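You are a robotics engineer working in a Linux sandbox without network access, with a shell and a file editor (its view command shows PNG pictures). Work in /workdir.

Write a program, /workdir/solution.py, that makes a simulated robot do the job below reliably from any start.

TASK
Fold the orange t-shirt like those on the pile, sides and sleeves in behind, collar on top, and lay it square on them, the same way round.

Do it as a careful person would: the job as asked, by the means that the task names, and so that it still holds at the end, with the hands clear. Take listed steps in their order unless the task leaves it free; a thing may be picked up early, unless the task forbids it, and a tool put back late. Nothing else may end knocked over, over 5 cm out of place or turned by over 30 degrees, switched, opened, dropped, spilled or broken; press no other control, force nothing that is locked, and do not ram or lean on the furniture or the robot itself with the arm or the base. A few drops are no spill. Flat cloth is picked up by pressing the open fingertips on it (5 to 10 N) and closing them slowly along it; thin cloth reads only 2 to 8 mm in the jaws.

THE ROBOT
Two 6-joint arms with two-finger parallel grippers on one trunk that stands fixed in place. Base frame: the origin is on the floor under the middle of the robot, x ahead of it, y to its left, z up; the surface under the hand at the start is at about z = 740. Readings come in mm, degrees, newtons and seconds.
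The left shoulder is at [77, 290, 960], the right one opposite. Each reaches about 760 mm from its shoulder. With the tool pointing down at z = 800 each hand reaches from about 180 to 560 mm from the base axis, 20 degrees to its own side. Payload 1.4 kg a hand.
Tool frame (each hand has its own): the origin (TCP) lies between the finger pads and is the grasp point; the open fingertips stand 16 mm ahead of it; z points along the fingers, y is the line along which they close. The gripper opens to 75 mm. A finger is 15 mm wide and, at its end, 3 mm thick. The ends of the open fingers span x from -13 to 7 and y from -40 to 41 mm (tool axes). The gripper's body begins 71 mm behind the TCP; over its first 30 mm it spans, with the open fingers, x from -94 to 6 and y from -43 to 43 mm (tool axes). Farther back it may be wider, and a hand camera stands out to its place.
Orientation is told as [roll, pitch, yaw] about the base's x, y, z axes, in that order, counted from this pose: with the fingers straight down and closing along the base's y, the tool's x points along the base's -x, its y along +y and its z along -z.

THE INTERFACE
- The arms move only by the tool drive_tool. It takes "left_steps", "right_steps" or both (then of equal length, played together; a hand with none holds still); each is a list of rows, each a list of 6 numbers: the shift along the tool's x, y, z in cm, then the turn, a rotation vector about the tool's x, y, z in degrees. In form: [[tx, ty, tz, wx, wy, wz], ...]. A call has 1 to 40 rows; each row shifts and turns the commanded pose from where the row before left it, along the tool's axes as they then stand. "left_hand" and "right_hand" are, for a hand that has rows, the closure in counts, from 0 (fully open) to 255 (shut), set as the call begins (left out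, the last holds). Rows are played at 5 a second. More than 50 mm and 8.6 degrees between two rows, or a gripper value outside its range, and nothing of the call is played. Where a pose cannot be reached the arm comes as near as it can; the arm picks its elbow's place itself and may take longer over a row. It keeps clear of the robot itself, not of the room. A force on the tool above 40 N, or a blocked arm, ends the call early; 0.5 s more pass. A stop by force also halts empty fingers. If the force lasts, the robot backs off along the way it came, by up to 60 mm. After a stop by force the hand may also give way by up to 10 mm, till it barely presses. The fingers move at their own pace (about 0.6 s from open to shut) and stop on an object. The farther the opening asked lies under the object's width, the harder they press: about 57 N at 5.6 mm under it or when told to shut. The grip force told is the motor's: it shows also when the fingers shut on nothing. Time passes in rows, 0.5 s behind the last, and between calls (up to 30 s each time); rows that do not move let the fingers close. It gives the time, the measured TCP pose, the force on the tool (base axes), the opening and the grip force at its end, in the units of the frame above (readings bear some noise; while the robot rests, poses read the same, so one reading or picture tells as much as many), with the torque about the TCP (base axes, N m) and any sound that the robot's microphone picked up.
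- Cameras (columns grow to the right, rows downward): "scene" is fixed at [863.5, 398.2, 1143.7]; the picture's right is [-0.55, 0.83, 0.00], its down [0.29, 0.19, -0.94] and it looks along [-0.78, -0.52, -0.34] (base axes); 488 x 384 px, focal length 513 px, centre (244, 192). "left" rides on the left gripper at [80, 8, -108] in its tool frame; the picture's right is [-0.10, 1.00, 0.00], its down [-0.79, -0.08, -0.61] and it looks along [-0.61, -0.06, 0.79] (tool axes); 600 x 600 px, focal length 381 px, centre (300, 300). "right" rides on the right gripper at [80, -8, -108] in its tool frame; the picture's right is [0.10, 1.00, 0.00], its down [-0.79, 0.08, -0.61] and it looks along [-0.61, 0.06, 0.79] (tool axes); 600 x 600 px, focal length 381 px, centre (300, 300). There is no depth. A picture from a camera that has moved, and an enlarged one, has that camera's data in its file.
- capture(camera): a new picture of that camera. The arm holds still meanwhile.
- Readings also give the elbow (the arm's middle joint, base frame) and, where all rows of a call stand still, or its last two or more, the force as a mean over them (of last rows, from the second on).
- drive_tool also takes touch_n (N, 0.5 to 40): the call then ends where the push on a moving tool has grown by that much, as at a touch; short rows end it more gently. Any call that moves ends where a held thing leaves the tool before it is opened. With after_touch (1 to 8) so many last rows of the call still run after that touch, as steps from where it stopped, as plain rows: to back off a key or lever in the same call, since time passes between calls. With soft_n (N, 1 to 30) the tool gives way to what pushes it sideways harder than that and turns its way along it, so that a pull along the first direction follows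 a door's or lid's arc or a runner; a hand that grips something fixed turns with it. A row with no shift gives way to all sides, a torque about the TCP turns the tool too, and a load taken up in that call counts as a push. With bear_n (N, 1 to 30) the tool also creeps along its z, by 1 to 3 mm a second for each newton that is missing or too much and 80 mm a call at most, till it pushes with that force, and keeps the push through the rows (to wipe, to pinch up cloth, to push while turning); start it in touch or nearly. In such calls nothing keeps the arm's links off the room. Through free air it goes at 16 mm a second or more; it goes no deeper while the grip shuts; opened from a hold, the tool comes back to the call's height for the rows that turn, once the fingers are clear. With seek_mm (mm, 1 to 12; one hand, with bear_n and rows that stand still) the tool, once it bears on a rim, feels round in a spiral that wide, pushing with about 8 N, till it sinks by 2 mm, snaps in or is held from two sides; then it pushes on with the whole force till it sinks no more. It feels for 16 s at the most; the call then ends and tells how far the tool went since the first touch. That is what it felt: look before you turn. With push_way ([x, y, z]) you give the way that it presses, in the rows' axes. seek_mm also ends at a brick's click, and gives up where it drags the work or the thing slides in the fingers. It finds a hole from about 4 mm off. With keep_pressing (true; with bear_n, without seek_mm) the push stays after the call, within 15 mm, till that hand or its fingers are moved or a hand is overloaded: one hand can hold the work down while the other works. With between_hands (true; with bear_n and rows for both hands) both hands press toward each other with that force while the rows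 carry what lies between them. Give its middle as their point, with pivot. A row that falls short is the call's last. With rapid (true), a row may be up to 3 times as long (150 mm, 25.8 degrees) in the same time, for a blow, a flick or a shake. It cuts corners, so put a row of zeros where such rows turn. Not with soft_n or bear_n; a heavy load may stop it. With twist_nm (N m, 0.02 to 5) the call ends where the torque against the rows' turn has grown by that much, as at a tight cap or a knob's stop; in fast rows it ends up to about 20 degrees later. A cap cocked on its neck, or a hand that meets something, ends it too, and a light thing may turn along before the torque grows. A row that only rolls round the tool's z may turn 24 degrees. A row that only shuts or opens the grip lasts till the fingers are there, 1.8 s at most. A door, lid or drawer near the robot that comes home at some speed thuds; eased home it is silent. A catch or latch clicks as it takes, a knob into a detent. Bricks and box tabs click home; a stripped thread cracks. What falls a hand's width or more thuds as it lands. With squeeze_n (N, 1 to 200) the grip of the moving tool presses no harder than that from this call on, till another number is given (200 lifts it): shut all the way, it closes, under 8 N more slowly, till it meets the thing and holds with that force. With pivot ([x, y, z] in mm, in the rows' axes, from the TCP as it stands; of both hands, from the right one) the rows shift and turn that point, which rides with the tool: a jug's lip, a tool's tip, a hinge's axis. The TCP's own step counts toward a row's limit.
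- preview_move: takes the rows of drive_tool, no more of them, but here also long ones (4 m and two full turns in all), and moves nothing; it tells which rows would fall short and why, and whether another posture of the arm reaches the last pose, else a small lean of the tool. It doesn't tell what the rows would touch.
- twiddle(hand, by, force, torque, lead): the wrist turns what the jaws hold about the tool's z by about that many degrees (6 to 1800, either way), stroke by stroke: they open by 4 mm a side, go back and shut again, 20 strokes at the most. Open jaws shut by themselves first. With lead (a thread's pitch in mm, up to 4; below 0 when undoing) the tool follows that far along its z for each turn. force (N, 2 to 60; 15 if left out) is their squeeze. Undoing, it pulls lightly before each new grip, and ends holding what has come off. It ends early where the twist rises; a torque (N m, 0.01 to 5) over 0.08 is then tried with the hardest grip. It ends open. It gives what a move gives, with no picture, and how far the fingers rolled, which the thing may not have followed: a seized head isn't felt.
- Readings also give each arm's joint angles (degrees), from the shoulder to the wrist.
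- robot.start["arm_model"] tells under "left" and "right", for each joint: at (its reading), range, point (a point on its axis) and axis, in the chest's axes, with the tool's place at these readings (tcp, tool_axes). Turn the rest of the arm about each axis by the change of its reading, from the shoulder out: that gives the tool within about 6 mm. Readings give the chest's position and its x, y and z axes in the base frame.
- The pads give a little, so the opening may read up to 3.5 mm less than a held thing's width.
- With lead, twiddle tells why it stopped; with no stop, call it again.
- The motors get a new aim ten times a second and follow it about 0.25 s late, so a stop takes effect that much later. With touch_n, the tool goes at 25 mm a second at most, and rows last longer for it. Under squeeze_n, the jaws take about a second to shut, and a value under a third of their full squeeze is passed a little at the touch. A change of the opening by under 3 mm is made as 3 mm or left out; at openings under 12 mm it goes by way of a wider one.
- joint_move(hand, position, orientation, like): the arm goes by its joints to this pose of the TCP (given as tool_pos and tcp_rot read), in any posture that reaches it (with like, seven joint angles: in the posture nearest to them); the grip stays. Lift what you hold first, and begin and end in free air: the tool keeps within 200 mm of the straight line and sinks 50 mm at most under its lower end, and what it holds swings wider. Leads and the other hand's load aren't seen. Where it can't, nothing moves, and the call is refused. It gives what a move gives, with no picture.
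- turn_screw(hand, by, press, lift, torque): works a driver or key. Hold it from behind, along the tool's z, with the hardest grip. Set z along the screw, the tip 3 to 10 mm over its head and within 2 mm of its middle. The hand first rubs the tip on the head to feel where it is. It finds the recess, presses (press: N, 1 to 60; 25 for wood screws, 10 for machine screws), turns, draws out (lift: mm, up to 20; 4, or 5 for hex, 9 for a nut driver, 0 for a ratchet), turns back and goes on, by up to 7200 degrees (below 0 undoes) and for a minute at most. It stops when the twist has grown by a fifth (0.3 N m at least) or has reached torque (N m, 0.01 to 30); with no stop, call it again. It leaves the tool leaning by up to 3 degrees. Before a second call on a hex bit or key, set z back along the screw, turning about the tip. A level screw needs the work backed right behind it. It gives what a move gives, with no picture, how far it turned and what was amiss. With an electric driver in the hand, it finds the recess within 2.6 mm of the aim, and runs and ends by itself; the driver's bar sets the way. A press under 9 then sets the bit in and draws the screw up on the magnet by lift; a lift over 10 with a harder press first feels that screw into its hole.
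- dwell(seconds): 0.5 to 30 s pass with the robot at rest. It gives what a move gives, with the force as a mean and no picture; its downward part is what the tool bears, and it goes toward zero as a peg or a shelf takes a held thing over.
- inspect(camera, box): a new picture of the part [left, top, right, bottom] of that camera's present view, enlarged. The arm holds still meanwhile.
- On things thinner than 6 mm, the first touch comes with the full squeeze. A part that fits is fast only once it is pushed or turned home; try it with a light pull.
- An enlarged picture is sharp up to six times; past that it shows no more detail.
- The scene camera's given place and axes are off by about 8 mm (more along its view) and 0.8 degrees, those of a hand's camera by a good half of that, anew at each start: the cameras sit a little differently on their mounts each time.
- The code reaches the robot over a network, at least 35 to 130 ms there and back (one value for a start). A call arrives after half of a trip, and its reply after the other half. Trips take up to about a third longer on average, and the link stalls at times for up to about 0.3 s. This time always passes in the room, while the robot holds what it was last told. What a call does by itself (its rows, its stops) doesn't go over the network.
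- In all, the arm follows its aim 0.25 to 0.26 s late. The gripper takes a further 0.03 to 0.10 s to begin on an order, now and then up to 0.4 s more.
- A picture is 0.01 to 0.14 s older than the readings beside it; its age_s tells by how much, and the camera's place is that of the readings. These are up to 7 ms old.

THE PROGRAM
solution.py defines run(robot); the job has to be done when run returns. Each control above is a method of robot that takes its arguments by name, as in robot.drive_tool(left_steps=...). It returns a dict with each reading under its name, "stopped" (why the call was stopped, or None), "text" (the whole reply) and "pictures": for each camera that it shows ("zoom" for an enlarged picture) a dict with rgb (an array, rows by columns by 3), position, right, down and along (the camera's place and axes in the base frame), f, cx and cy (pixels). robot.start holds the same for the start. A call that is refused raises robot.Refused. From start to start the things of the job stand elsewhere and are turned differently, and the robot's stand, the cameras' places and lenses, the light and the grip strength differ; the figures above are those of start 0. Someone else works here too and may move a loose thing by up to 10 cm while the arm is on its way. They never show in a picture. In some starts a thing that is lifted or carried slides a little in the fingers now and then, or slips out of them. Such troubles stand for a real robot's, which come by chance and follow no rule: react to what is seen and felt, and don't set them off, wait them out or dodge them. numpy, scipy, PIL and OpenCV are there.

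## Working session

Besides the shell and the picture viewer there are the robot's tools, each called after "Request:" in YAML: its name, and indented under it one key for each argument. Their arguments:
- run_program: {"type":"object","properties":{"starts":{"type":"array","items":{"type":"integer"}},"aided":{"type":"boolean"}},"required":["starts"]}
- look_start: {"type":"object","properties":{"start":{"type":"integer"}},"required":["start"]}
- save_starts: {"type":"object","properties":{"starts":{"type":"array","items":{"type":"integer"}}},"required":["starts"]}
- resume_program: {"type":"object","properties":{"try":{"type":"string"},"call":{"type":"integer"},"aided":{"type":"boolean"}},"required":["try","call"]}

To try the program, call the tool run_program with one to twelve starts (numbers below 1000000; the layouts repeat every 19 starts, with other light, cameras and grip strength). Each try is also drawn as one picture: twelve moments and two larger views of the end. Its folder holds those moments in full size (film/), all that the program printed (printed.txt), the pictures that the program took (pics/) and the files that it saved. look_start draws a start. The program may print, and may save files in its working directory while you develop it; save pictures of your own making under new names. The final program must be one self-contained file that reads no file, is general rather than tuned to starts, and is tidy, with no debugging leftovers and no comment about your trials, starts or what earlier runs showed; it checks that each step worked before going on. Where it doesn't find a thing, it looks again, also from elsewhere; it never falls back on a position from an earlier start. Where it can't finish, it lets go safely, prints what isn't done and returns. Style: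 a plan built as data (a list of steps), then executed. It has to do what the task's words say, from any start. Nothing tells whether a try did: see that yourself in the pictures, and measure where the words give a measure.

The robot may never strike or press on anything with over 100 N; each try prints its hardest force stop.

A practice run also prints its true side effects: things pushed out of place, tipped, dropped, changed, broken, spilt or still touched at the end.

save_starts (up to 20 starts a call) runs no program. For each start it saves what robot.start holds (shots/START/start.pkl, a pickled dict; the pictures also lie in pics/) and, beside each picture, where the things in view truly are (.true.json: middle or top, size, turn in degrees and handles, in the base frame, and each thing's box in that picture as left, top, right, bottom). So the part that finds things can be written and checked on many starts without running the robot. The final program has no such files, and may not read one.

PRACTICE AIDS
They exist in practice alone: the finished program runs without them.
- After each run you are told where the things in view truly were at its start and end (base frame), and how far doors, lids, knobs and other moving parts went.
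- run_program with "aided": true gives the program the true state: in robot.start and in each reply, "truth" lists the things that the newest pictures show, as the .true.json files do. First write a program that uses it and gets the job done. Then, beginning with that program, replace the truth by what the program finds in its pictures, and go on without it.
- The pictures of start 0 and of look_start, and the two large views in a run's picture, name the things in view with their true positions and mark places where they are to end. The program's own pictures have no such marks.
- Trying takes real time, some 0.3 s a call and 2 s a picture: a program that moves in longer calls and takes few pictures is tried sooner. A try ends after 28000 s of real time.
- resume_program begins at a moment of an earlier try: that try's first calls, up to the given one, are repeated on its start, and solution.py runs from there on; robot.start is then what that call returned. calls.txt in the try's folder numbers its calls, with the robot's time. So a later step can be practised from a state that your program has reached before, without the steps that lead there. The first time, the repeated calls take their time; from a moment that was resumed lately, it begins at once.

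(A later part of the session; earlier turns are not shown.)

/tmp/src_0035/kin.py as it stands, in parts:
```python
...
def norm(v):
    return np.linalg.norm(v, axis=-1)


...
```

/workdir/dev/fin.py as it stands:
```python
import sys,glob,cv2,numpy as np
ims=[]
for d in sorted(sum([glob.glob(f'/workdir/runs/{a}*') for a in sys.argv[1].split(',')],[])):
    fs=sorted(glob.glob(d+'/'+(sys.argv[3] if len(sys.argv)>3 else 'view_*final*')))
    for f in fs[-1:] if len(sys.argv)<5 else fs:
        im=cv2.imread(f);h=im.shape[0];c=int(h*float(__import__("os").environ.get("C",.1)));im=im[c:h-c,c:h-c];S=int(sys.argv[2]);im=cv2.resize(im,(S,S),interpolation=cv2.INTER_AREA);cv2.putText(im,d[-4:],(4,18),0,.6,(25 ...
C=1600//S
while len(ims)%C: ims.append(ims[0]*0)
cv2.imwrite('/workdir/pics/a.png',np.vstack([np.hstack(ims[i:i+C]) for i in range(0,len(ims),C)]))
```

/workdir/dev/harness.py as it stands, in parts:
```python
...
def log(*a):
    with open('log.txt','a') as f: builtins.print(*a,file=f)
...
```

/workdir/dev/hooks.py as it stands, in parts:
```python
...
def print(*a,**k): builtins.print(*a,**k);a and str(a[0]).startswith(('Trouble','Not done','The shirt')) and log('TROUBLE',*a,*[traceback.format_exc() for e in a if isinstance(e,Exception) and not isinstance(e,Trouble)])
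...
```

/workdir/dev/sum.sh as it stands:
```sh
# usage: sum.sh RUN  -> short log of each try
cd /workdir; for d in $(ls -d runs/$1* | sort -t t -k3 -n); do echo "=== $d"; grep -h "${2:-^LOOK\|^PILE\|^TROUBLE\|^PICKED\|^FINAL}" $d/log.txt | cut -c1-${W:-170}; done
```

Request:
run_program:
  starts: [1152,1153,1154,1155,1156,1157,1158,1159,1160,1161,1162,1163]

```text
start 1152: the program ran to its end; ended at 927 s after 420 calls; force stops 0; side effects: none; picture: runs/047_start1152/film.png
truly, at the start (base frame, mm): orange t-shirt middle [486.0, 245.0, 766.0], its own corners (two of the hem, then the upper outer ends) [[505.0, 247.0, 741.0], [451.0, 285.0, 741.0], [416.0, 308.0, 745.0], [577.0, 205.0, 741.0]], the middle of its top edge [438.0, 350.0, 741.0], 24% lying open; folded orange t-shirt middle [463.0, -203.0, 771.0], turned -89.0 degrees; folded orange t-shirt middle [461.0, -200.0, 750.0], turned -91.0 degrees
truly, at the end (base frame, mm): orange t-shirt middle [398.0, 148.0, 741.0], its own corners (two of the hem, then the upper outer ends) [[246.0, -63.0, 752.0], [516.0, -77.0, 742.0], [641.0, 243.0, 746.0], [228.0, 262.0, 665.0]], the middle of its top edge [401.0, 343.0, 742.0], 91% lying open; folded orange t-shirt middle [463.0, -203.0, 771.0], turned -89.0 degrees; folded orange t-shirt middle [461.0, -200.0, 750.0], turned -91.0 degrees

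start 1153: the program ran to its end; ended at 297 s after 144 calls; force stops 0; side effects: none; picture: runs/047_start1153/film.png
truly, at the start (base frame, mm): orange t-shirt middle [433.0, 260.0, 766.0], its own corners (two of the hem, then the upper outer ends) [[452.0, 261.0, 741.0], [398.0, 300.0, 741.0], [363.0, 324.0, 745.0], [524.0, 220.0, 741.0]], the middle of its top edge [386.0, 365.0, 741.0], 24% lying open; folded orange t-shirt middle [463.0, -203.0, 771.0], turned -89.0 degrees; folded orange t-shirt middle [461.0, -200.0, 750.0], turned -91.0 degrees
truly, at the end (base frame, mm): orange t-shirt middle [448.0, -211.0, 797.0], its own corners (two of the hem, then the upper outer ends) [[513.0, -159.0, 790.0], [501.0, -238.0, 788.0], [525.0, -185.0, 789.0], [479.0, -213.0, 792.0]], the middle of its top edge [569.0, -216.0, 783.0], 30% lying open; folded orange t-shirt middle [463.0, -203.0, 771.0], turned -89.0 degrees
The shirt lies folded on the pile.

start 1154: the program ran to its end; ended at 305 s after 144 calls; force stops 0; side effects: none; picture: runs/047_start1154/film.png
truly, at the start (base frame, mm): orange t-shirt middle [490.0, 76.0, 766.0], its own corners (two of the hem, then the upper outer ends) [[509.0, 72.0, 741.0], [467.0, 124.0, 741.0], [441.0, 157.0, 745.0], [566.0, 12.0, 741.0]], the middle of its top edge [474.0, 189.0, 741.0], 24% lying open; folded orange t-shirt middle [463.0, -303.0, 771.0], turned -89.0 degrees; folded orange t-shirt middle [461.0, -300.0, 750.0], turned -91.0 degrees
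truly, at the end (base frame, mm): orange t-shirt middle [442.0, -309.0, 799.0], its own corners (two of the hem, then the upper outer ends) [[499.0, -251.0, 786.0], [516.0, -326.0, 785.0], [513.0, -263.0, 797.0], [478.0, -344.0, 797.0]], the middle of its top edge [543.0, -291.0, 783.0], 27% lying open; folded orange t-shirt middle [463.0, -303.0, 771.0], turned -89.0 degrees
The shirt lies folded on the pile.

start 1155: the program ran to its end; ended at 1047 s after 453 calls; force stops 1, the hardest at 40 N; side effects: party tee pile was pushed out of place; picture: runs/047_start1155/film.png
truly, at the start (base frame, mm): orange t-shirt middle [287.0, 449.0, 766.0], its own corners (two of the hem, then the upper outer ends) [[306.0, 451.0, 741.0], [251.0, 488.0, 741.0], [215.0, 511.0, 745.0], [378.0, 411.0, 741.0]], the middle of its top edge [237.0, 552.0, 741.0], 24% lying open; folded orange t-shirt middle [612.0, 113.0, 771.0], turned -44.0 degrees; folded orange t-shirt middle [609.0, 114.0, 750.0], turned -46.0 degrees
truly, at the end (base frame, mm): orange t-shirt middle [432.0, 320.0, 744.0], its own corners (two of the hem, then the upper outer ends) [[195.0, 186.0, 733.0], [475.0, 60.0, 752.0], [697.0, 332.0, 743.0], [267.0, 472.0, 743.0]], the middle of its top edge [505.0, 501.0, 742.0], 95% lying open
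Trouble: a move was cut short: stopped in row 6 (left hand): the force on the tool passed its limit at 40 N (the readings are from after the stop); the commanded pose is now the measured one

start 1156: the program ran to its end; ended at 743 s after 339 calls; force stops 0; side effects: none; picture: runs/047_start1156/film.png
truly, at the start (base frame, mm): orange t-shirt middle [469.0, 178.0, 766.0], its own corners (two of the hem, then the upper outer ends) [[486.0, 168.0, 741.0], [463.0, 231.0, 741.0], [447.0, 270.0, 745.0], [521.0, 93.0, 741.0]], the middle of its top edge [489.0, 291.0, 741.0], 24% lying open; folded orange t-shirt middle [513.0, -253.0, 771.0], turned -89.0 degrees; folded orange t-shirt middle [511.0, -250.0, 750.0], turned -91.0 degrees
truly, at the end (base frame, mm): orange t-shirt middle [498.0, -255.0, 796.0], its own corners (two of the hem, then the upper outer ends) [[578.0, -224.0, 787.0], [575.0, -320.0, 795.0], [564.0, -232.0, 798.0], [546.0, -267.0, 791.0]], the middle of its top edge [617.0, -235.0, 783.0], 29% lying open
The shirt lies folded on the pile.

start 1157: the program ran to its end; ended at 489 s after 232 calls; force stops 0; side effects: none; picture: runs/047_start1157/film.png
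truly, at the start (base frame, mm): orange t-shirt middle [401.0, 89.0, 766.0], its own corners (two of the hem, then the upper outer ends) [[420.0, 91.0, 741.0], [366.0, 129.0, 741.0], [331.0, 153.0, 745.0], [491.0, 49.0, 741.0]], the middle of its top edge [355.0, 194.0, 741.0], 24% lying open
truly, at the end (base frame, mm): orange t-shirt middle [693.0, -214.0, 800.0], its own corners (two of the hem, then the upper outer ends) [[708.0, -157.0, 785.0], [759.0, -186.0, 793.0], [690.0, -143.0, 801.0], [723.0, -193.0, 794.0]], the middle of its top edge [770.0, -117.0, 783.0], 27% lying open
The shirt lies folded on the pile.

start 1158: the program ran to its end; ended at 526 s after 239 calls; force stops 0; side effects: none; picture: runs/047_start1158/film.png
truly, at the start (base frame, mm): orange t-shirt middle [487.0, 41.0, 766.0], its own corners (two of the hem, then the upper outer ends) [[501.0, 28.0, 741.0], [493.0, 94.0, 741.0], [487.0, 136.0, 745.0], [518.0, -53.0, 741.0]], the middle of its top edge [533.0, 147.0, 741.0], 24% lying open; folded orange t-shirt middle [513.0, -303.0, 771.0], turned -89.0 degrees; folded orange t-shirt middle [511.0, -300.0, 750.0], turned -91.0 degrees
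truly, at the end (base frame, mm): orange t-shirt middle [494.0, -306.0, 797.0], its own corners (two of the hem, then the upper outer ends) [[589.0, -243.0, 783.0], [541.0, -348.0, 791.0], [572.0, -335.0, 795.0], [537.0, -282.0, 787.0]], the middle of its top edge [621.0, -300.0, 783.0], 30% lying open; folded orange t-shirt middle [513.0, -303.0, 771.0], turned -89.0 degrees; folded orange t-shirt middle [511.0, -300.0, 750.0], turned -91.0 degrees
The shirt lies folded on the pile.

start 1159: the program ran to its end; ended at 874 s after 391 calls; force stops 0; side effects: none; picture: runs/047_start1159/film.png
truly, at the start (base frame, mm): orange t-shirt middle [498.0, 46.0, 766.0], its own corners (two of the hem, then the upper outer ends) [[516.0, 40.0, 741.0], [480.0, 96.0, 741.0], [457.0, 132.0, 745.0], [565.0, -26.0, 741.0]], the middle of its top edge [494.0, 161.0, 741.0], 24% lying open; folded orange t-shirt middle [463.0, -353.0, 771.0], turned -89.0 degrees; folded orange t-shirt middle [461.0, -350.0, 750.0], turned -91.0 degrees
truly, at the end (base frame, mm): orange t-shirt middle [360.0, -35.0, 752.0], its own corners (two of the hem, then the upper outer ends) [[528.0, 130.0, 742.0], [264.0, 167.0, 742.0], [344.0, -104.0, 741.0], [502.0, -84.0, 741.0]], the middle of its top edge [354.0, -160.0, 747.0], 51% lying open

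start 1160: the program ran to its end; ended at 948 s after 412 calls; force stops 0; side effects: none; picture: runs/047_start1160/film.png
truly, at the start (base frame, mm): orange t-shirt middle [482.0, 164.0, 766.0], its own corners (two of the hem, then the upper outer ends) [[495.0, 178.0, 741.0], [429.0, 169.0, 741.0], [387.0, 162.0, 745.0], [576.0, 196.0, 741.0]], the middle of its top edge [376.0, 208.0, 741.0], 24% lying open
truly, at the end (base frame, mm): orange t-shirt middle [534.0, 158.0, 744.0], its own corners (two of the hem, then the upper outer ends) [[718.0, 307.0, 742.0], [428.0, 405.0, 746.0], [272.0, 100.0, 745.0], [676.0, 18.0, 741.0]], the middle of its top edge [498.0, -36.0, 742.0], 93% lying open
Trouble: the left hand holds no cloth

start 1161: the program ran to its end; ended at 813 s after 371 calls; force stops 0; side effects: none; picture: runs/047_start1161/film.png
truly, at the start (base frame, mm): orange t-shirt middle [483.0, 260.0, 766.0], its own corners (two of the hem, then the upper outer ends) [[502.0, 256.0, 741.0], [461.0, 308.0, 741.0], [434.0, 341.0, 745.0], [559.0, 196.0, 741.0]], the middle of its top edge [467.0, 374.0, 741.0], 24% lying open; folded orange t-shirt middle [513.0, -203.0, 771.0], turned -89.0 degrees; folded orange t-shirt middle [511.0, -200.0, 750.0], turned -91.0 degrees
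truly, at the end (base frame, mm): orange t-shirt middle [492.0, -203.0, 800.0], its own corners (two of the hem, then the upper outer ends) [[541.0, -183.0, 783.0], [539.0, -250.0, 794.0], [548.0, -146.0, 807.0], [528.0, -187.0, 785.0]], the middle of its top edge [606.0, -194.0, 788.0], 28% lying open; folded orange t-shirt middle [513.0, -203.0, 771.0], turned -89.0 degrees; folded orange t-shirt middle [511.0, -200.0, 750.0], turned -91.0 degrees
The shirt lies folded on the pile.

start 1162: the program ran to its end; ended at 268 s after 131 calls; force stops 0; side effects: none; picture: runs/047_start1162/film.png
truly, at the start (base frame, mm): orange t-shirt middle [537.0, 170.0, 766.0], its own corners (two of the hem, then the upper outer ends) [[556.0, 166.0, 741.0], [514.0, 218.0, 741.0], [488.0, 251.0, 745.0], [613.0, 106.0, 741.0]], the middle of its top edge [521.0, 283.0, 741.0], 24% lying open; folded orange t-shirt middle [463.0, -253.0, 771.0], turned -89.0 degrees; folded orange t-shirt middle [461.0, -250.0, 750.0], turned -91.0 degrees
truly, at the end (base frame, mm): orange t-shirt middle [445.0, -252.0, 797.0], its own corners (two of the hem, then the upper outer ends) [[508.0, -211.0, 791.0], [514.0, -298.0, 792.0], [528.0, -210.0, 791.0], [480.0, -274.0, 796.0]], the middle of its top edge [564.0, -249.0, 783.0], 29% lying open; folded orange t-shirt middle [463.0, -253.0, 771.0], turned -89.0 degrees; folded orange t-shirt middle [461.0, -250.0, 750.0], turned -91.0 degrees
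The shirt lies folded on the pile.

start 1163: the program ran to its end; ended at 1075 s after 489 calls; force stops 1, the hardest at 40 N; side effects: party tee pile was pushed out of place; picture: runs/047_start1163/film.png
truly, at the start (base frame, mm): orange t-shirt middle [513.0, 196.0, 766.0], its own corners (two of the hem, then the upper outer ends) [[531.0, 201.0, 741.0], [470.0, 229.0, 741.0], [432.0, 245.0, 745.0], [609.0, 174.0, 741.0]], the middle of its top edge [446.0, 290.0, 741.0], 24% lying open
truly, at the end (base frame, mm): orange t-shirt middle [605.0, -90.0, 797.0], its own corners (two of the hem, then the upper outer ends) [[627.0, 6.0, 786.0], [661.0, -63.0, 795.0], [647.0, -32.0, 789.0], [660.0, -38.0, 783.0]], the middle of its top edge [693.0, -12.0, 783.0], 30% lying open
Trouble: a move was cut short: stopped in row 3 (left hand): the force on the tool passed its limit at 40 N (the readings are from after the stop); the commanded pose is now the measured one
Trouble: the fingers ride up on the lowest shirt
Trouble: the fingers ride up on the lowest shirt
Trouble: the fingers ride up on the lowest shirt
Trouble: the fingers ride up on the lowest shirt
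Trouble: the fingers ride up on the lowest shirt
```

```bash
cd /workdir; W=170 sh dev/sum.sh 047 '^PILE\|^TROUBLE\|^DONE\|^PACKET'; for d in runs/047*; do echo $d $(grep '^##' $d/log.txt | awk '{printf "%s ", substr($2,1,3)} END{print $4}'); done; python3 dev/fin.py 047 320 'view_*final*' all
```

```text
=== runs/047_start1152
PILE [ 459.6 -215.4] 1.5 [  2.5 227.  -92.3  93. ] 772.0 table 738.7 WORK [480. 120.] 16.0
PACKET 1.27 chest [-8.  -5.4] faults 0.44 0.95 1.27 0.53 0.36 0.93 0.82 rise 34 [-23.2  -4.7] -7.5 out 16 collar/right [15.7 10. ] fold/left [ 0.3 14.2]
PACKET 1.89 chest [ 1.9 -7.9] faults 0.05 0.32 0.78 0.13 0.52 1.89 0.88 rise 26 [-10.3  -0.9] -3.0 out 32 collar/right [ 8.4 18. ] fold/left [ 8.9 32.2]
DONE capped
=== runs/047_start1153
PILE [ 463.1 -203.2] 2.0 [  2.  226.  -92.   92.3] 774.0 table 739.0 WORK [480. 120.] 16.0
PACKET 0.88 chest [-6.  -7.8] faults 0.72 0.41 0.86 0.40 0.52 0.88 0.84 rise 38 [-14.7  -9.1] 0.5 out 15 collar/right [ 9.2 14.9] fold/left [ 5.1 -1.8]
TROUBLE The shirt lies folded on the pile.
=== runs/047_start1154
PILE [ 460.2 -295.2] 2.0 [  1.5 224.5 -90.   93. ] 773.4 table 738.4 WORK [470. 110.] 16.0
PACKET 0.91 chest [ 6.4 -9.4] faults 0.66 0.12 0.67 0.43 0.63 0.54 0.91 rise 37 [ -5.7 -19.6] 2.0 out 9 collar/right [-2.9  9.2] fold/left [ 7.2 -5.2]
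TROUBLE The shirt lies folded on the pile.
=== runs/047_start1155
PILE [608.6 102.6] 46.0 [  5.  226.5 -90.   90.7] 775.8 table 741.0 WORK [500. 180.] 16.0
PILEAT pushed [586.5  28.3] 49.5 margin 53 off [-22.1 -74.3]
PILEAT pushed [623.1 -30.4] 38.5 margin 51 off [  14.6 -133. ]
PILEAT pushed [674.5 -87. ] 44.0 margin 22 off [  66.  -189.6]
PILEAT pushed [ 716.9 -133.4] 45.5 margin -25 off [ 108.3 -236. ]
TROUBLE Trouble: a move was cut short: stopped in row 6 (left hand): the force on the tool passed its limit at 40 N (the readings are from after the stop); the commanded 
PILEAT pushed [620.3 -40.8] 47.0 margin 56 off [  11.7 -143.4]
PACKET 1.11 chest [-3.9 -0.2] faults 0.17 0.01 0.00 0.26 0.01 1.11 0.86 rise 30 [-14.4  -0.4] 0.5 out 19 collar/right [18.6 14.2] fold/left [ 9.1 18.8]
PILEAT pushed [ 673.7 -102. ] 43.5 margin 28 off [  65.1 -204.6]
PILEAT pushed [ 706. -129.] 49.5 margin -20 off [  97.4 -231.6]
DONE capped
=== runs/047_start1156
PILE [ 522.9 -237.1] 3.5 [  2.  226.  -91.3  92.3] 773.8 table 738.9 WORK [500. 130.] 16.0
PACKET 0.95 chest [ 3.7 -2.7] faults 0.35 0.32 0.16 0.24 0.18 0.95 0.88 rise 32 [-0.6 -4.4] 1.5 out 16 collar/right [ 7.2 16.2] fold/left [6.7 8.2]
TROUBLE The shirt lies folded on the pile.
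=== runs/047_start1157
PILE [ 728.5 -185.5] 49.5 [  1.  220.  -94.   90.3] 775.9 table 739.3 WORK [460. 120.] 24.0
PILEAT pushed [623.5 -89.7] 53.5 margin 63 off [-105.1   95.8]
PACKET 0.91 chest [0.6 6.3] faults 0.91 0.42 0.79 0.04 0.42 0.83 0.82 rise 41 [-9.1  0.6] 5.0 out 14 collar/right [10.9 -8.1] fold/left [14.1 12.1]
PILEAT pushed [ 666.3 -142.2] 39.5 margin 19 off [-62.3  43.4]
PILEAT pushed [ 710.1 -171.5] 55.5 margin -60 off [-18.5  14. ]
PILEAT pushed [ 722.3 -179.6] 52.0 margin -68 off [-6.3  6. ]
PACKET 1.01 chest [2.3 9.2] faults 0.90 0.42 0.96 0.16 0.62 1.01 0.85 rise 41 [-7.4  3.5] 5.0 out 17 collar/right [ 10.2 -12.4] fold/left [14.2 17.2]
TROUBLE The shirt lies folded on the pile.
=== runs/047_start1158
PILE [ 519.9 -289.8] 3.5 [  2.5 226.  -91.3  92.7] 773.9 table 738.4 WORK [500. 130.] 16.0
PACKET 0.88 chest [0.7 6.2] faults 0.20 0.02 0.38 0.05 0.41 0.56 0.88 rise 30 [-6.2 14.7] 0.5 out 10 collar/right [9.5 8.2] fold/left [5.4 8.3]
TROUBLE The shirt lies folded on the pile.
=== runs/047_start1159
PILE [ 471.6 -339.9] 3.5 [  1.  225.  -91.   92.7] 774.6 table 739.4 WORK [470. 120.] 16.0
PACKET 1.62 chest [1.2 3.4] faults 0.41 0.22 0.02 0.08 0.23 1.62 0.90 rise 33 [-14.1  19.3] 2.5 out 28 collar/right [12.6 27.5] fold/left [22.8 20.5]
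PACKET 1.47 chest [9.8 7.4] faults 0.17 0.03 0.40 0.65 0.49 1.47 0.89 rise 30 [ -3.1 -10.8] 1.5 out 25 collar/right [ 2.  18.5] fold/left [ 8.3 25.1]
DONE capped
=== runs/047_start1160
PILE [ 776.9 -139.4] 46.5 [  3.5 224.5 -92.7  91.3] 775.5 table 739.5 WORK [490. 150.] 16.0
PILEAT pushed [620.2 -79.8] 43.5 margin 73 off [-156.7   59.6]
PACKET 1.32 chest [ 7.7 19.8] faults 0.76 0.06 1.10 0.51 1.32 1.09 0.98 rise 38 [-5.4  7.7] 4.0 out 19 collar/right [ 6.8 17.3] fold/left [15.2 18.5]
PILEAT pushed [ 708.7 -124.1] 47.0 margin -14 off [-68.2  15.3]
PILEAT pushed [ 778.5 -152.5] 43.5 margin -81 off [  1.6 -13.1]
TROUBLE Trouble: the left hand holds no cloth
DONE capped
=== runs/047_start1161
PILE [ 493.5 -226. ] -2.5 [  3.  226.5 -90.3  93.3] 773.9 table 739.3 WORK [500. 130.] 16.0
PACKET 1.31 chest [-5.1  0.6] faults 0.36 0.54 0.57 0.34 0.04 1.31 0.82 rise 32 [-17.3  -1.1] 4.0 out 22 collar/right [22.3 12.1] fold/left [10.2  7.8]
PACKET 0.96 chest [0.  2.2] faults 0.89 0.83 0.96 0.00 0.15 0.51 0.83 rise 40 [-7.4 -4.5] 4.0 out 9 collar/right [8.7 5.6] fold/left [6.2 2.5]
TROUBLE The shirt lies folded on the pile.
=== runs/047_start1162
PILE [ 451.2 -265.7] 0.0 [  3.  226.  -91.   90.3] 776.9 table 740.9 WORK [480. 120.] 16.0
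PACKET 0.83 chest [5.2 1.6] faults 0.45 0.17 0.27 0.35 0.11 0.61 0.83 rise 34 [-6.5 -7.3] 0.5 out 10 collar/right [ 9.4 10.3] fold/left [7.  8.2]
TROUBLE The shirt lies folded on the pile.
=== runs/047_start1163
PILE [ 775.6 -140.3] 46.5 [  3.5 225.5 -92.3  91.7] 776.1 table 739.7 WORK [490. 150.] 16.0
PILEAT pushed [615.9 -75.6] 43.5 margin 75 off [-159.5   63.5]
PACKET 1.43 chest [ -4.9 -15.2] faults 0.44 0.49 1.38 0.33 1.01 1.26 1.43 rise 34 [-16.3 -24.9] -4.5 out 21 collar/right [11.5 21.5] fold/left [4.3 8.8]
PILEAT pushed [620.7 -78.4] 44.0 margin 72 off [-154.7   60.7]
TROUBLE Trouble: a move was cut short: stopped in row 3 (left hand): the force on the tool passed its limit at 40 N (the readings are from after the stop); the commanded 
PILEAT pushed [ 700.6 -111.3] 49.5 margin -4 off [-74.7  27.8]
PILEAT pushed [ 727.1 -123.7] 44.0 margin -24 off [-48.3  15.4]
TROUBLE Trouble: the fingers ride up on the lowest shirt
PILEAT pushed [ 732.1 -125.7] 44.0 margin -29 off [-43.3  13.4]
TROUBLE Trouble: the fingers ride up on the lowest shirt
PILEAT pushed [ 737.1 -126.7] 44.0 margin -34 off [-38.3  12.4]
TROUBLE Trouble: the fingers ride up on the lowest shirt
PILEAT pushed [ 741.1 -127.7] 44.0 margin -37 off [-34.3  11.4]
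TROUBLE Trouble: the fingers ride up on the lowest shirt
PILEAT pushed [ 742.1 -128.7] 44.0 margin -39 off [-33.3  10.4]
TROUBLE Trouble: the fingers ride up on the lowest shirt
PILEAT pushed [620.5 -74. ] 45.5 margin 70 off [-154.9   65.1]
PACKET 1.56 chest [12.5 -5.3] faults 0.78 0.37 0.68 0.83 0.35 1.56 1.06 rise 39 [ 2.7 -1.4] -3.0 out 27 collar/right [-6.7 11. ] fold/left [26.5 24.8]
DONE capped
runs/047_start1152 sur fin spr spr spr spr spr spr fir sec spr spr fir sec and fin spr spr spr spr fir sec and fin spr spr spr 4978
runs/047_start1153 sur fin spr spr spr spr spr fir sec and 1525
runs/047_start1154 sur fin spr spr spr spr spr fir sec and 1663
runs/047_start1155 sur fin sli sli sli sli spr spr spr spr spr spr fir sec spr spr fir sec sli and fin sli sli spr spr spr spr spr fir sec spr spr 4907
runs/047_start1156 sur fin spr spr spr spr spr spr spr spr spr fir spr fir spr spr spr spr fir sec and 3857
runs/047_start1157 sur fin spr spr spr spr spr spr spr fir sec sli and sli sli sli 2574
runs/047_start1158 sur fin spr spr spr spr fir spr spr spr spr spr spr spr fir sec and 2914
runs/047_start1159 sur fin spr spr spr spr spr spr spr fir sec and fin spr spr spr spr spr spr spr fir sec and fin spr spr 4932
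runs/047_start1160 sur fin spr spr spr spr spr fir sec sli and fin sli sli spr spr spr spr fir fir fir fir fir fir fir fir fir 4965
runs/047_start1161 sur fin spr spr spr spr fir sec and fin spr spr spr spr spr spr spr spr spr spr spr fir sec and 4692
runs/047_start1162 sur fin spr spr spr spr spr fir sec and 1308
runs/047_start1163 sur fin spr spr spr spr spr spr fir sec sli and fin sli sli sli sli sli sli sli spr spr spr spr spr spr spr spr fir sec sli and 4916
```

View /workdir/pics/a.png

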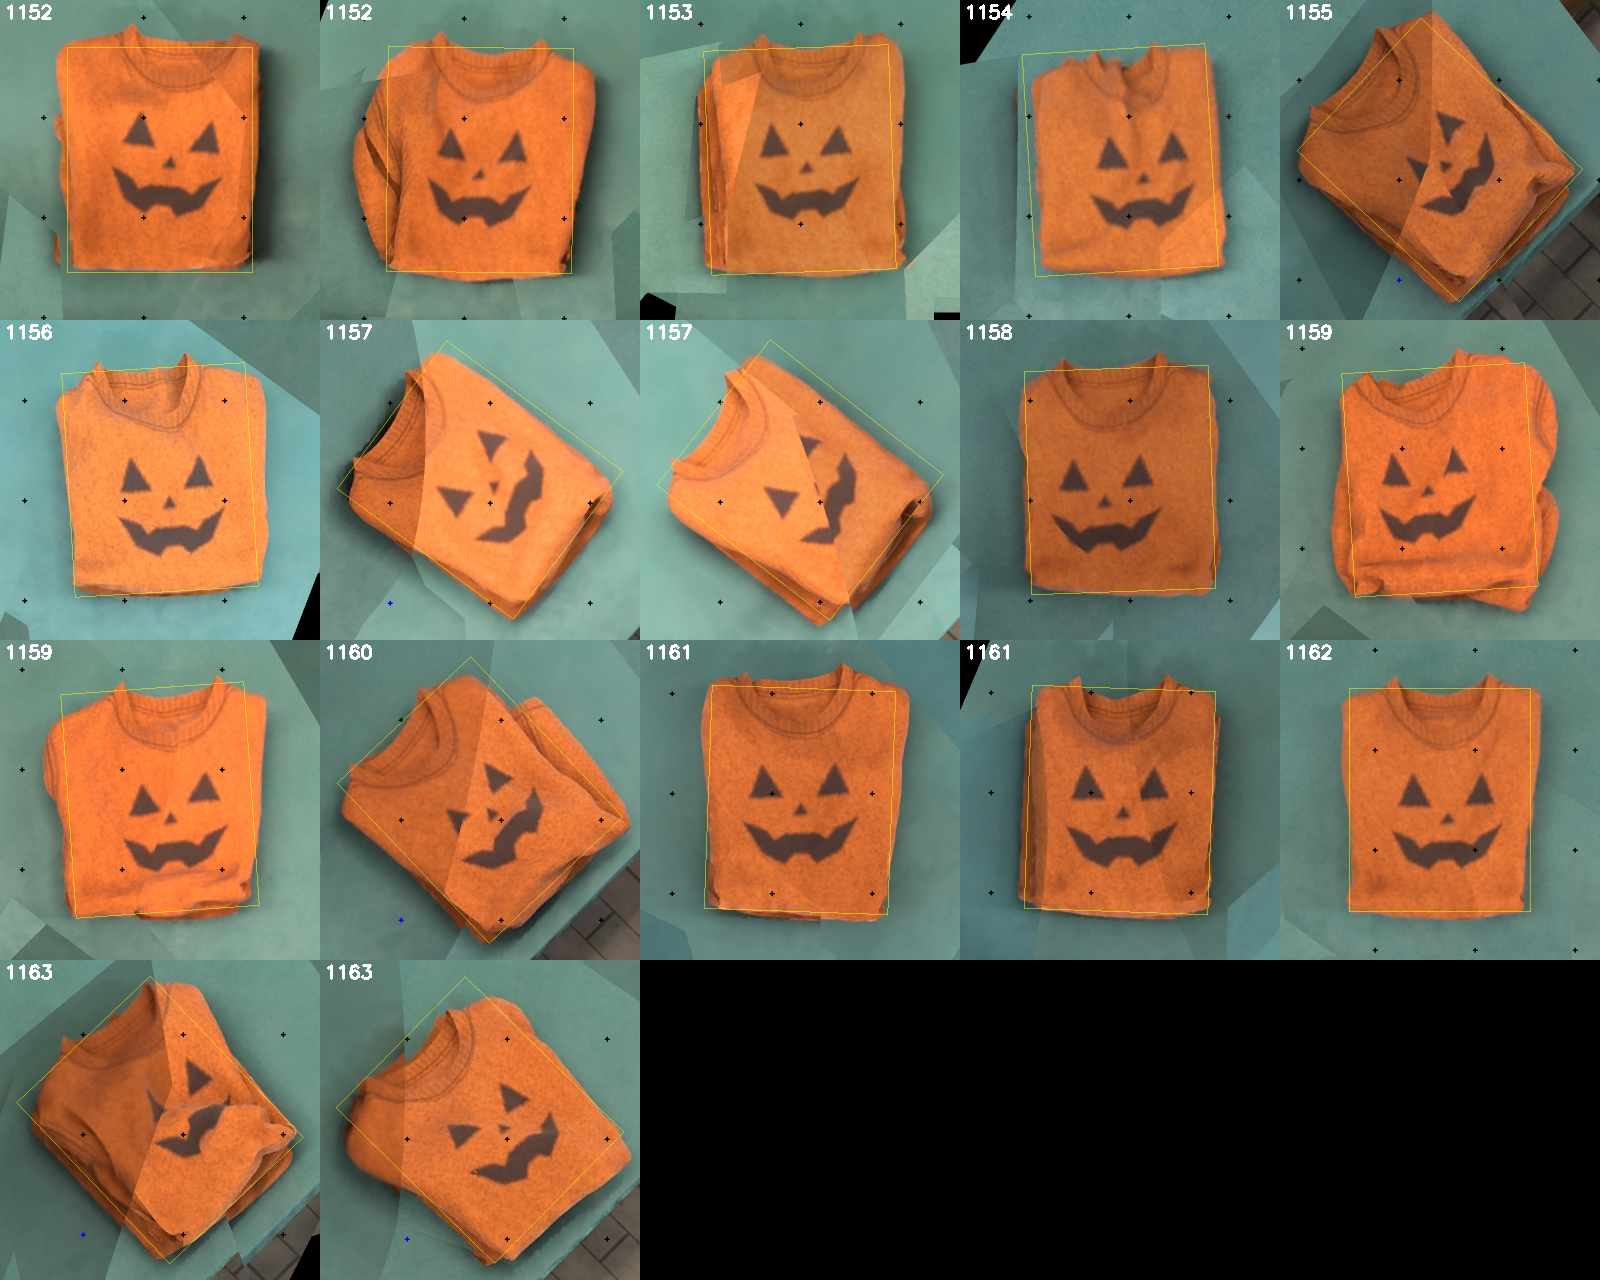

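```bash
cd /workdir/dev; cat views.py; ROWS=1 python3 views.py 047 140 14 'view_*spread*,view_*first*,view_*find*,view_*second*' 1156,1158,1160,1161; W=150 sh sum.sh 047_start1160 '^LOOK\|^  ends\|^##' | tail -30
```

```text
# usage: views.py RUN size cols [pattern] [starts]
from u import *
run,S,C=sys.argv[1],int(sys.argv[2]),int(sys.argv[3]);pat=sys.argv[4] if len(sys.argv)>4 else 'view_*'
ims=[]
for d in sorted(glob.glob(f'/workdir/runs/{run}*'),key=lambda s:int(s.split('start')[-1].split('_')[0])):
    st=d.split('start')[-1]
    if len(sys.argv)>5 and st not in sys.argv[5].split(','): continue
    fs=sorted(f for p in pat.split(',') for f in glob.glob(d+'/'+p))
    for f in fs:
        im=cv2.imread(f)[:,:,::-1];k=S/max(im.shape[:2]);im=np.ascontiguousarray(cv2.resize(im,None,fx=k,fy=k,interpolation=cv2.INTER_AREA))
        cv2.putText(im,st+':'+os.path.basename(f)[5:-4],(3,12),0,.4,(255,255,255),1);ims.append(im)
    if os.environ.get('ROWS'):
        while len(ims)%C: ims.append(ims[0]*0)
tile(ims,C)
##   spread real 3425
LOOK 264 spread mid [455.2 224.8] -92 front 1 print 0.98 open None top None held [None] band 1 
  ends [ 23. 427.] [ 12. 425.] [ 18. 415.] [ 16. 412.] [ 25. 413.] edges [-167.  154.] [-228.  227.] [-155.  153.] [-152.  149.] [-140.  160.] pr [164
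##   first_side real 3590
LOOK 282 first_ mid [534.3 146.4] -101 front 1 print 0.98 open None top None held [None] band 1 
  ends [ 14. 429.] [  3. 429.] [ 14. 428.] [  1. 428.] [  9. 427.] edges [-174.  163.] [-234.  175.] [-153.  156.] [-153.  154.] [-157.  157.] pr [149
##   first_side real 3784
LOOK 300 first_ mid [462.2 212.8] -96 front 1 print 0.99 open None top None held [None] band 1 
  ends [ 14. 430.] [  4. 430.] [ 16. 429.] [  6. 428.] [ 14. 429.] edges [-174.  157.] [-226.  223.] [-161.  157.] [-156.  157.] [-153.  158.] pr [156
##   first_side real 3969
LOOK 315 first_ mid [527.9 148. ] -102 front 1 print 0.98 open None top None held [None] band 1 
  ends [ 15. 427.] [  5. 427.] [ 16. 427.] [  4. 429.] [ 10. 428.] edges [-180.  162.] [-231.  195.] [-160.  156.] [-156.  156.] [-154.  159.] pr [152
##   first_side real 4155
LOOK 333 first_ mid [459.4 229.4] -96 front 1 print 0.98 open None top None held [None] band 1 
  ends [ 16. 428.] [  5. 428.] [ 18. 426.] [  6. 422.] [ 13. 422.] edges [-166.  166.] [-228.  229.] [-159.  156.] [-154.  151.] [-149.  143.] pr [155
##   first_side real 4352
LOOK 347 first_ mid [533.3 153.9] -103 front 1 print 0.98 open None top None held [None] band 1 
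  ends [ 18. 430.] [ 10. 430.] [ 16. 426.] [  7. 422.] [  9. 423.] edges [-174.  158.] [-230.  171.] [-159.  159.] [-155.  154.] [-153.  158.] pr [158
##   first_side real 4502
LOOK 365 first_ mid [455.8 228.9] -95 front 1 print 0.99 open None top None held [None] band 1 
  ends [ 19. 426.] [  9. 426.] [ 19. 425.] [ 10. 421.] [ 17. 422.] edges [-155.  157.] [-219.  227.] [-162.  158.] [-158.  156.] [-154.  154.] pr [161
##   first_side real 4662
LOOK 379 first_ mid [538.6 146.4] -101 front 1 print 0.99 open None top None held [None] band 1 
  ends [ 15. 430.] [  6. 430.] [ 15. 429.] [  4. 428.] [ 11. 427.] edges [-174.  170.] [-232.  170.] [-159.  162.] [-156.  155.] [-155.  155.] pr [155
##   first_side real 4808
LOOK 397 first_ mid [455.3 224.8] -94 front 1 print 0.99 open None top None held [None] band 1 
  ends [ 18. 425.] [ 10. 427.] [ 20. 426.] [  9. 423.] [ 19. 422.] edges [-165.  166.] [-223.  225.] [-161.  158.] [-158.  158.] [-156.  161.] pr [162
##   first_side real 4965
LOOK 412 first_ mid [527.1 159.6] -102 front 1 print 0.98 open None top None held [None] band 1 
  ends [ 18. 432.] [ 12. 432.] [ 15. 428.] [  8. 424.] [  8. 423.] edges [-173.  154.] [-230.  196.] [-157.  153.] [-153.  153.] [-153.  159.] pr [159
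```

View /workdir/pics/a.png

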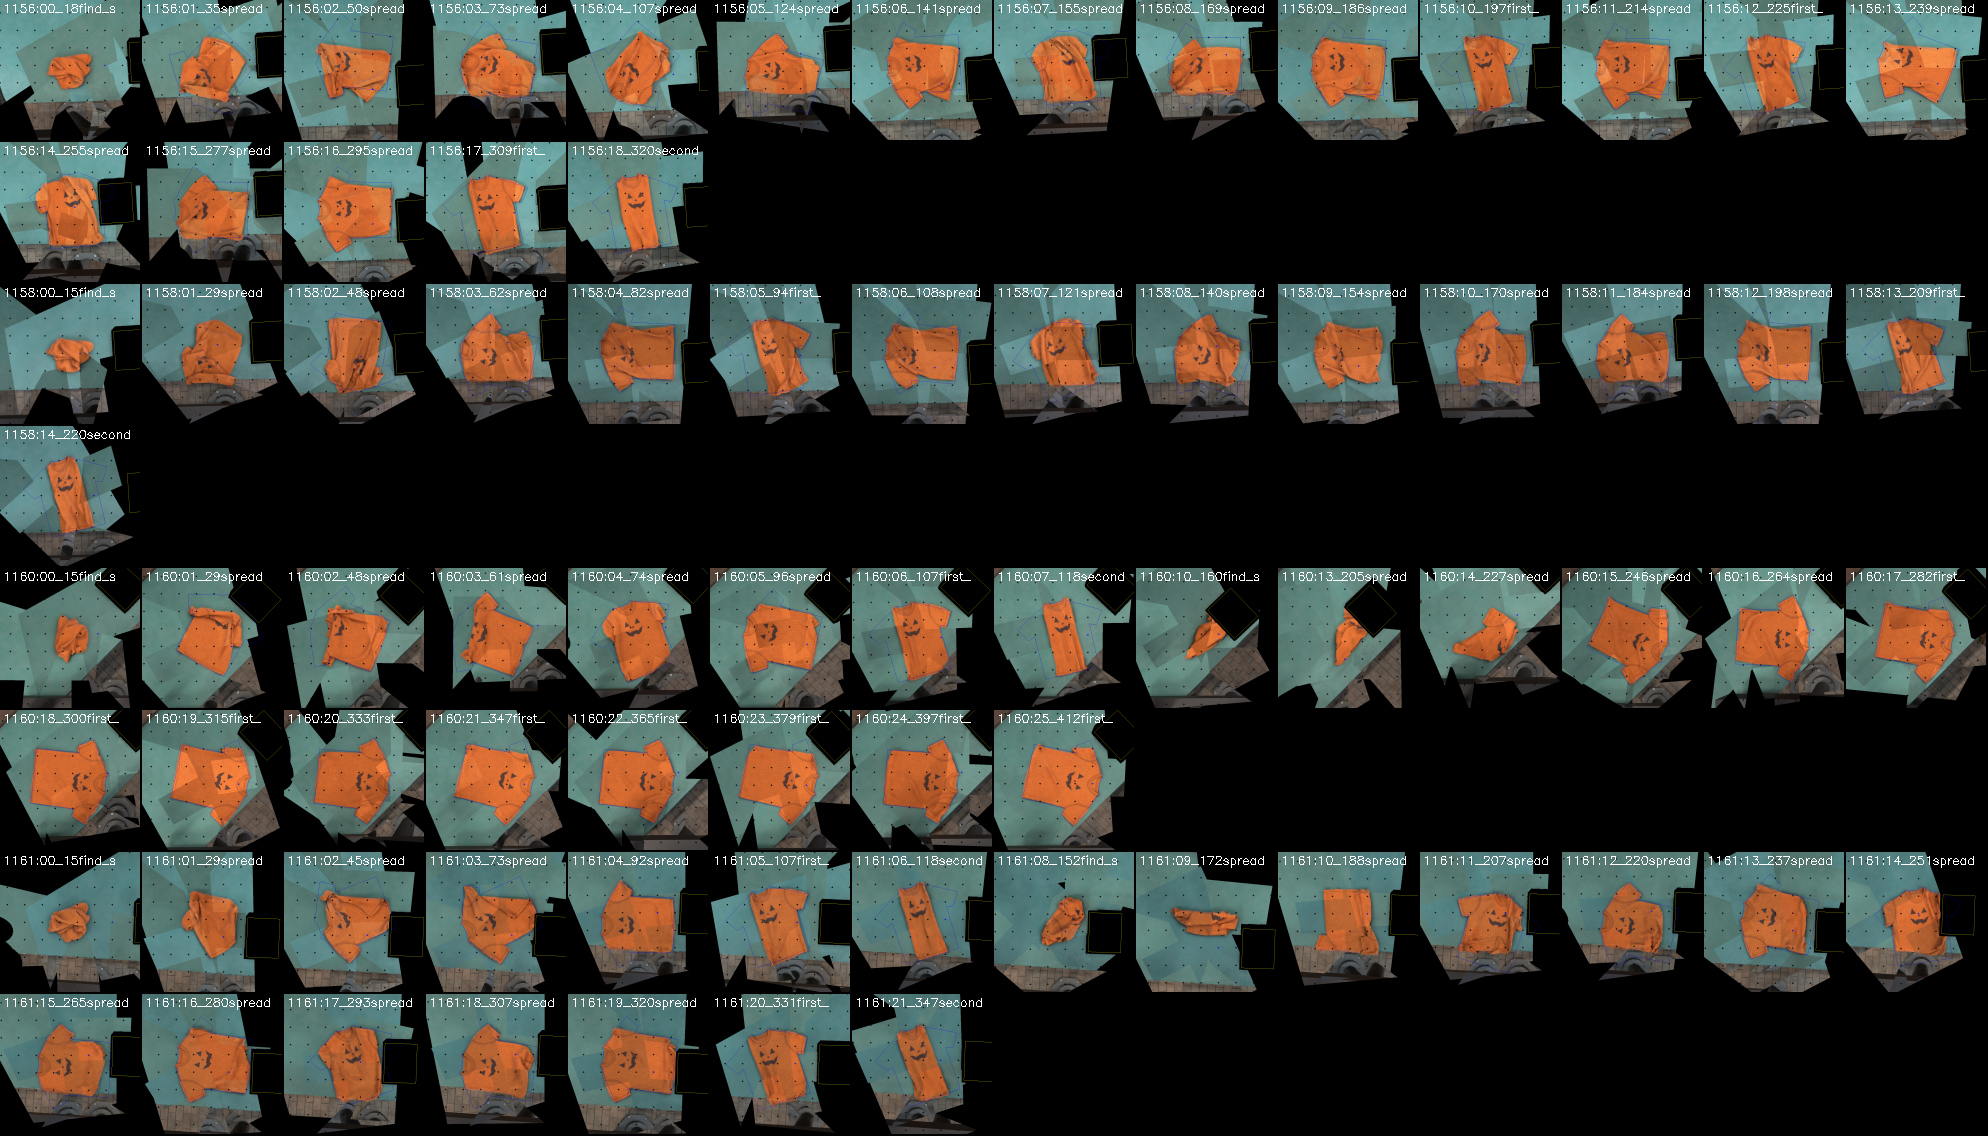

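```bash
cd /workdir; cat > dev/pt.py <<'E'
import re,sys,glob,numpy as np
for d in sorted(sum([glob.glob(f'/workdir/runs/{a}*') for a in sys.argv[1:]],[])):
    o='';print(d[14:])
    for l in open(d+'/log.txt'):
        if l.startswith('LOOK'):
            if o: print('  ',l.split()[1],re.search(r'held (\S+)',l)[1],'band',l.split()[-1],o)
            o=''
        elif l.count('|')==2:
            m=re.findall(r'\| (\w)\d+ \[(.*?)\] miss \[(.*?)\] F \[(.*?)\] w (\S+)',l);(p,_,F),(q,_,G)=[[np.array(x[i].split(),float) for i in(1,2,3)] for x in m]
            if p[2]>1150 and float(m[0][4])<17: o+=f' {np.linalg.norm((p-q)[:2]):.0f}:{(G[1]-F[1])/2:.1f}'
E
python3 dev/pt.py 047_start1156 047_start1158 047_start1161 047_start1162 047_start1159
```

```text
047_start1156
   35 [None] band 0  202:0.3 231:-0.6 253:2.9
   50 [-1] band 0  319:-1.4 352:1.5 383:1.8 402:2.8
   73 [1] band 0  279:-0.4 310:1.9 331:1.8 349:3.9
   107 [0] band 0  132:-0.5 162:0.0 176:2.8
   124 [1] band 0  322:-0.1 347:0.3 363:4.0
   141 [-1] band 0  314:-0.5 345:1.7 364:3.3
   155 [0] band 0  237:0.8 254:1.9 266:5.7
   169 [1] band 0  288:-0.7 311:2.4 325:4.0
   186 [-1] band 1  318:0.5 343:2.5 359:3.8
   214 [-1] band 1  311:-0.1 333:2.0 348:4.0
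   239 [-1] band 0  357:0.9 381:2.4 395:5.3
   255 [0] band 0  261:0.1 278:4.0
   277 [1] band 0  305:1.6 324:2.1 337:3.9
   295 [-1] band 1  285:-1.2 318:0.4 341:2.5 356:3.2
047_start1158
   29 [None] band 0  201:-0.8 232:1.7 252:2.9
   48 [None] band 0  220:-0.9 250:0.9 268:2.8
   62 [1] band 1  312:0.9 334:2.1 349:4.7
   82 [-1] band 1  284:-0.7 315:1.5 338:2.6 351:4.1
   108 [-1] band 0  304:-0.2 331:1.5 347:2.9
   121 [0] band 0  216:0.8 236:3.6
   140 [1] band 0  236:0.3 257:1.6 269:4.3
   154 [-1] band 0  253:0.0 278:1.2 293:3.6
   170 [None] band 0  244:1.1 277:0.5 308:1.6 324:1.4 341:4.1
   184 [1] band 1  318:-1.1 340:2.5 352:4.2
   198 [-1] band 1  288:0.9 319:1.1 345:3.0
047_start1159
   36 [None] band 0  202:0.9 231:2.8
   51 [None] band 0  222:-0.6 254:2.0 276:2.1 289:2.9
   69 [1] band 0  269:1.0 289:3.0
   85 [-1] band 0  271:0.1 302:1.2 334:-0.1 359:2.4 373:3.9
   104 [0] band 0  201:0.9 218:2.0 230:5.5
   118 [1] band 0  264:-0.6 285:1.0 300:5.0
   132 [-1] band 1  327:0.2 349:0.5 364:3.9
   200 [None] band 0  254:-0.2 285:1.4 312:0.7 334:3.5
   218 [None] band 0  258:0.2 290:1.8 308:1.8 323:5.2
   240 [None] band 0  223:-0.7 253:1.4 274:2.9
   256 [None] band 0  287:-0.8 319:-0.3 349:1.7 369:2.0 385:4.2
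   272 [None] band 0  243:0.6 265:2.7
   286 [None] band 0  221:-0.8 247:2.3 262:4.2
   299 [None] band 1  236:-0.2 258:2.7
   377 [None] band 0  313:0.4 344:0.6 371:3.0
   391 [None] band 0  237:-0.2 262:2.5 284:3.4
047_start1161
   29 [None] band 0  182:-1.0 209:2.4 224:2.9
   45 [None] band 0  233:0.9 268:0.7 298:1.5 318:1.6 334:4.0
   73 [-1] band 0  319:0.1 347:-0.2 380:2.4 407:2.8
   92 [1] band 1  266:1.3 290:2.3 301:2.8
   172 [None] band 0  267:1.4 295:1.5 316:1.9 337:3.0
   188 [None] band 0  226:0.8 255:0.7 291:1.1 315:1.4 332:3.7
   207 [None] band 0  221:-1.1 248:2.4 264:4.0
   220 [1] band 0  243:1.4 259:2.7
   237 [-1] band 0  239:0.3 257:2.6 269:4.7
   251 [0] band 0  226:1.0 251:2.6 262:6.6
   265 [1] band 0  237:0.2 252:2.2 263:5.1
   280 [-1] band 0  269:0.3 291:2.1 305:1.9 316:5.3
   293 [0] band 1  203:-0.3 219:3.9
   307 [1] band 0  272:-0.2 296:1.8 309:4.3
   320 [-1] band 1  288:-0.0 306:2.8
047_start1162
   29 [None] band 0  186:0.2 217:-0.9 242:3.5
   45 [None] band 0  220:-1.1 254:0.6 285:1.9 304:2.1 319:5.2
   59 [None] band 1  260:-0.1 281:1.5 295:3.8
   76 [1] band 1  349:0.7 373:0.2 388:3.5
   90 [-1] band 1  325:-0.8 352:1.9 368:4.5
```

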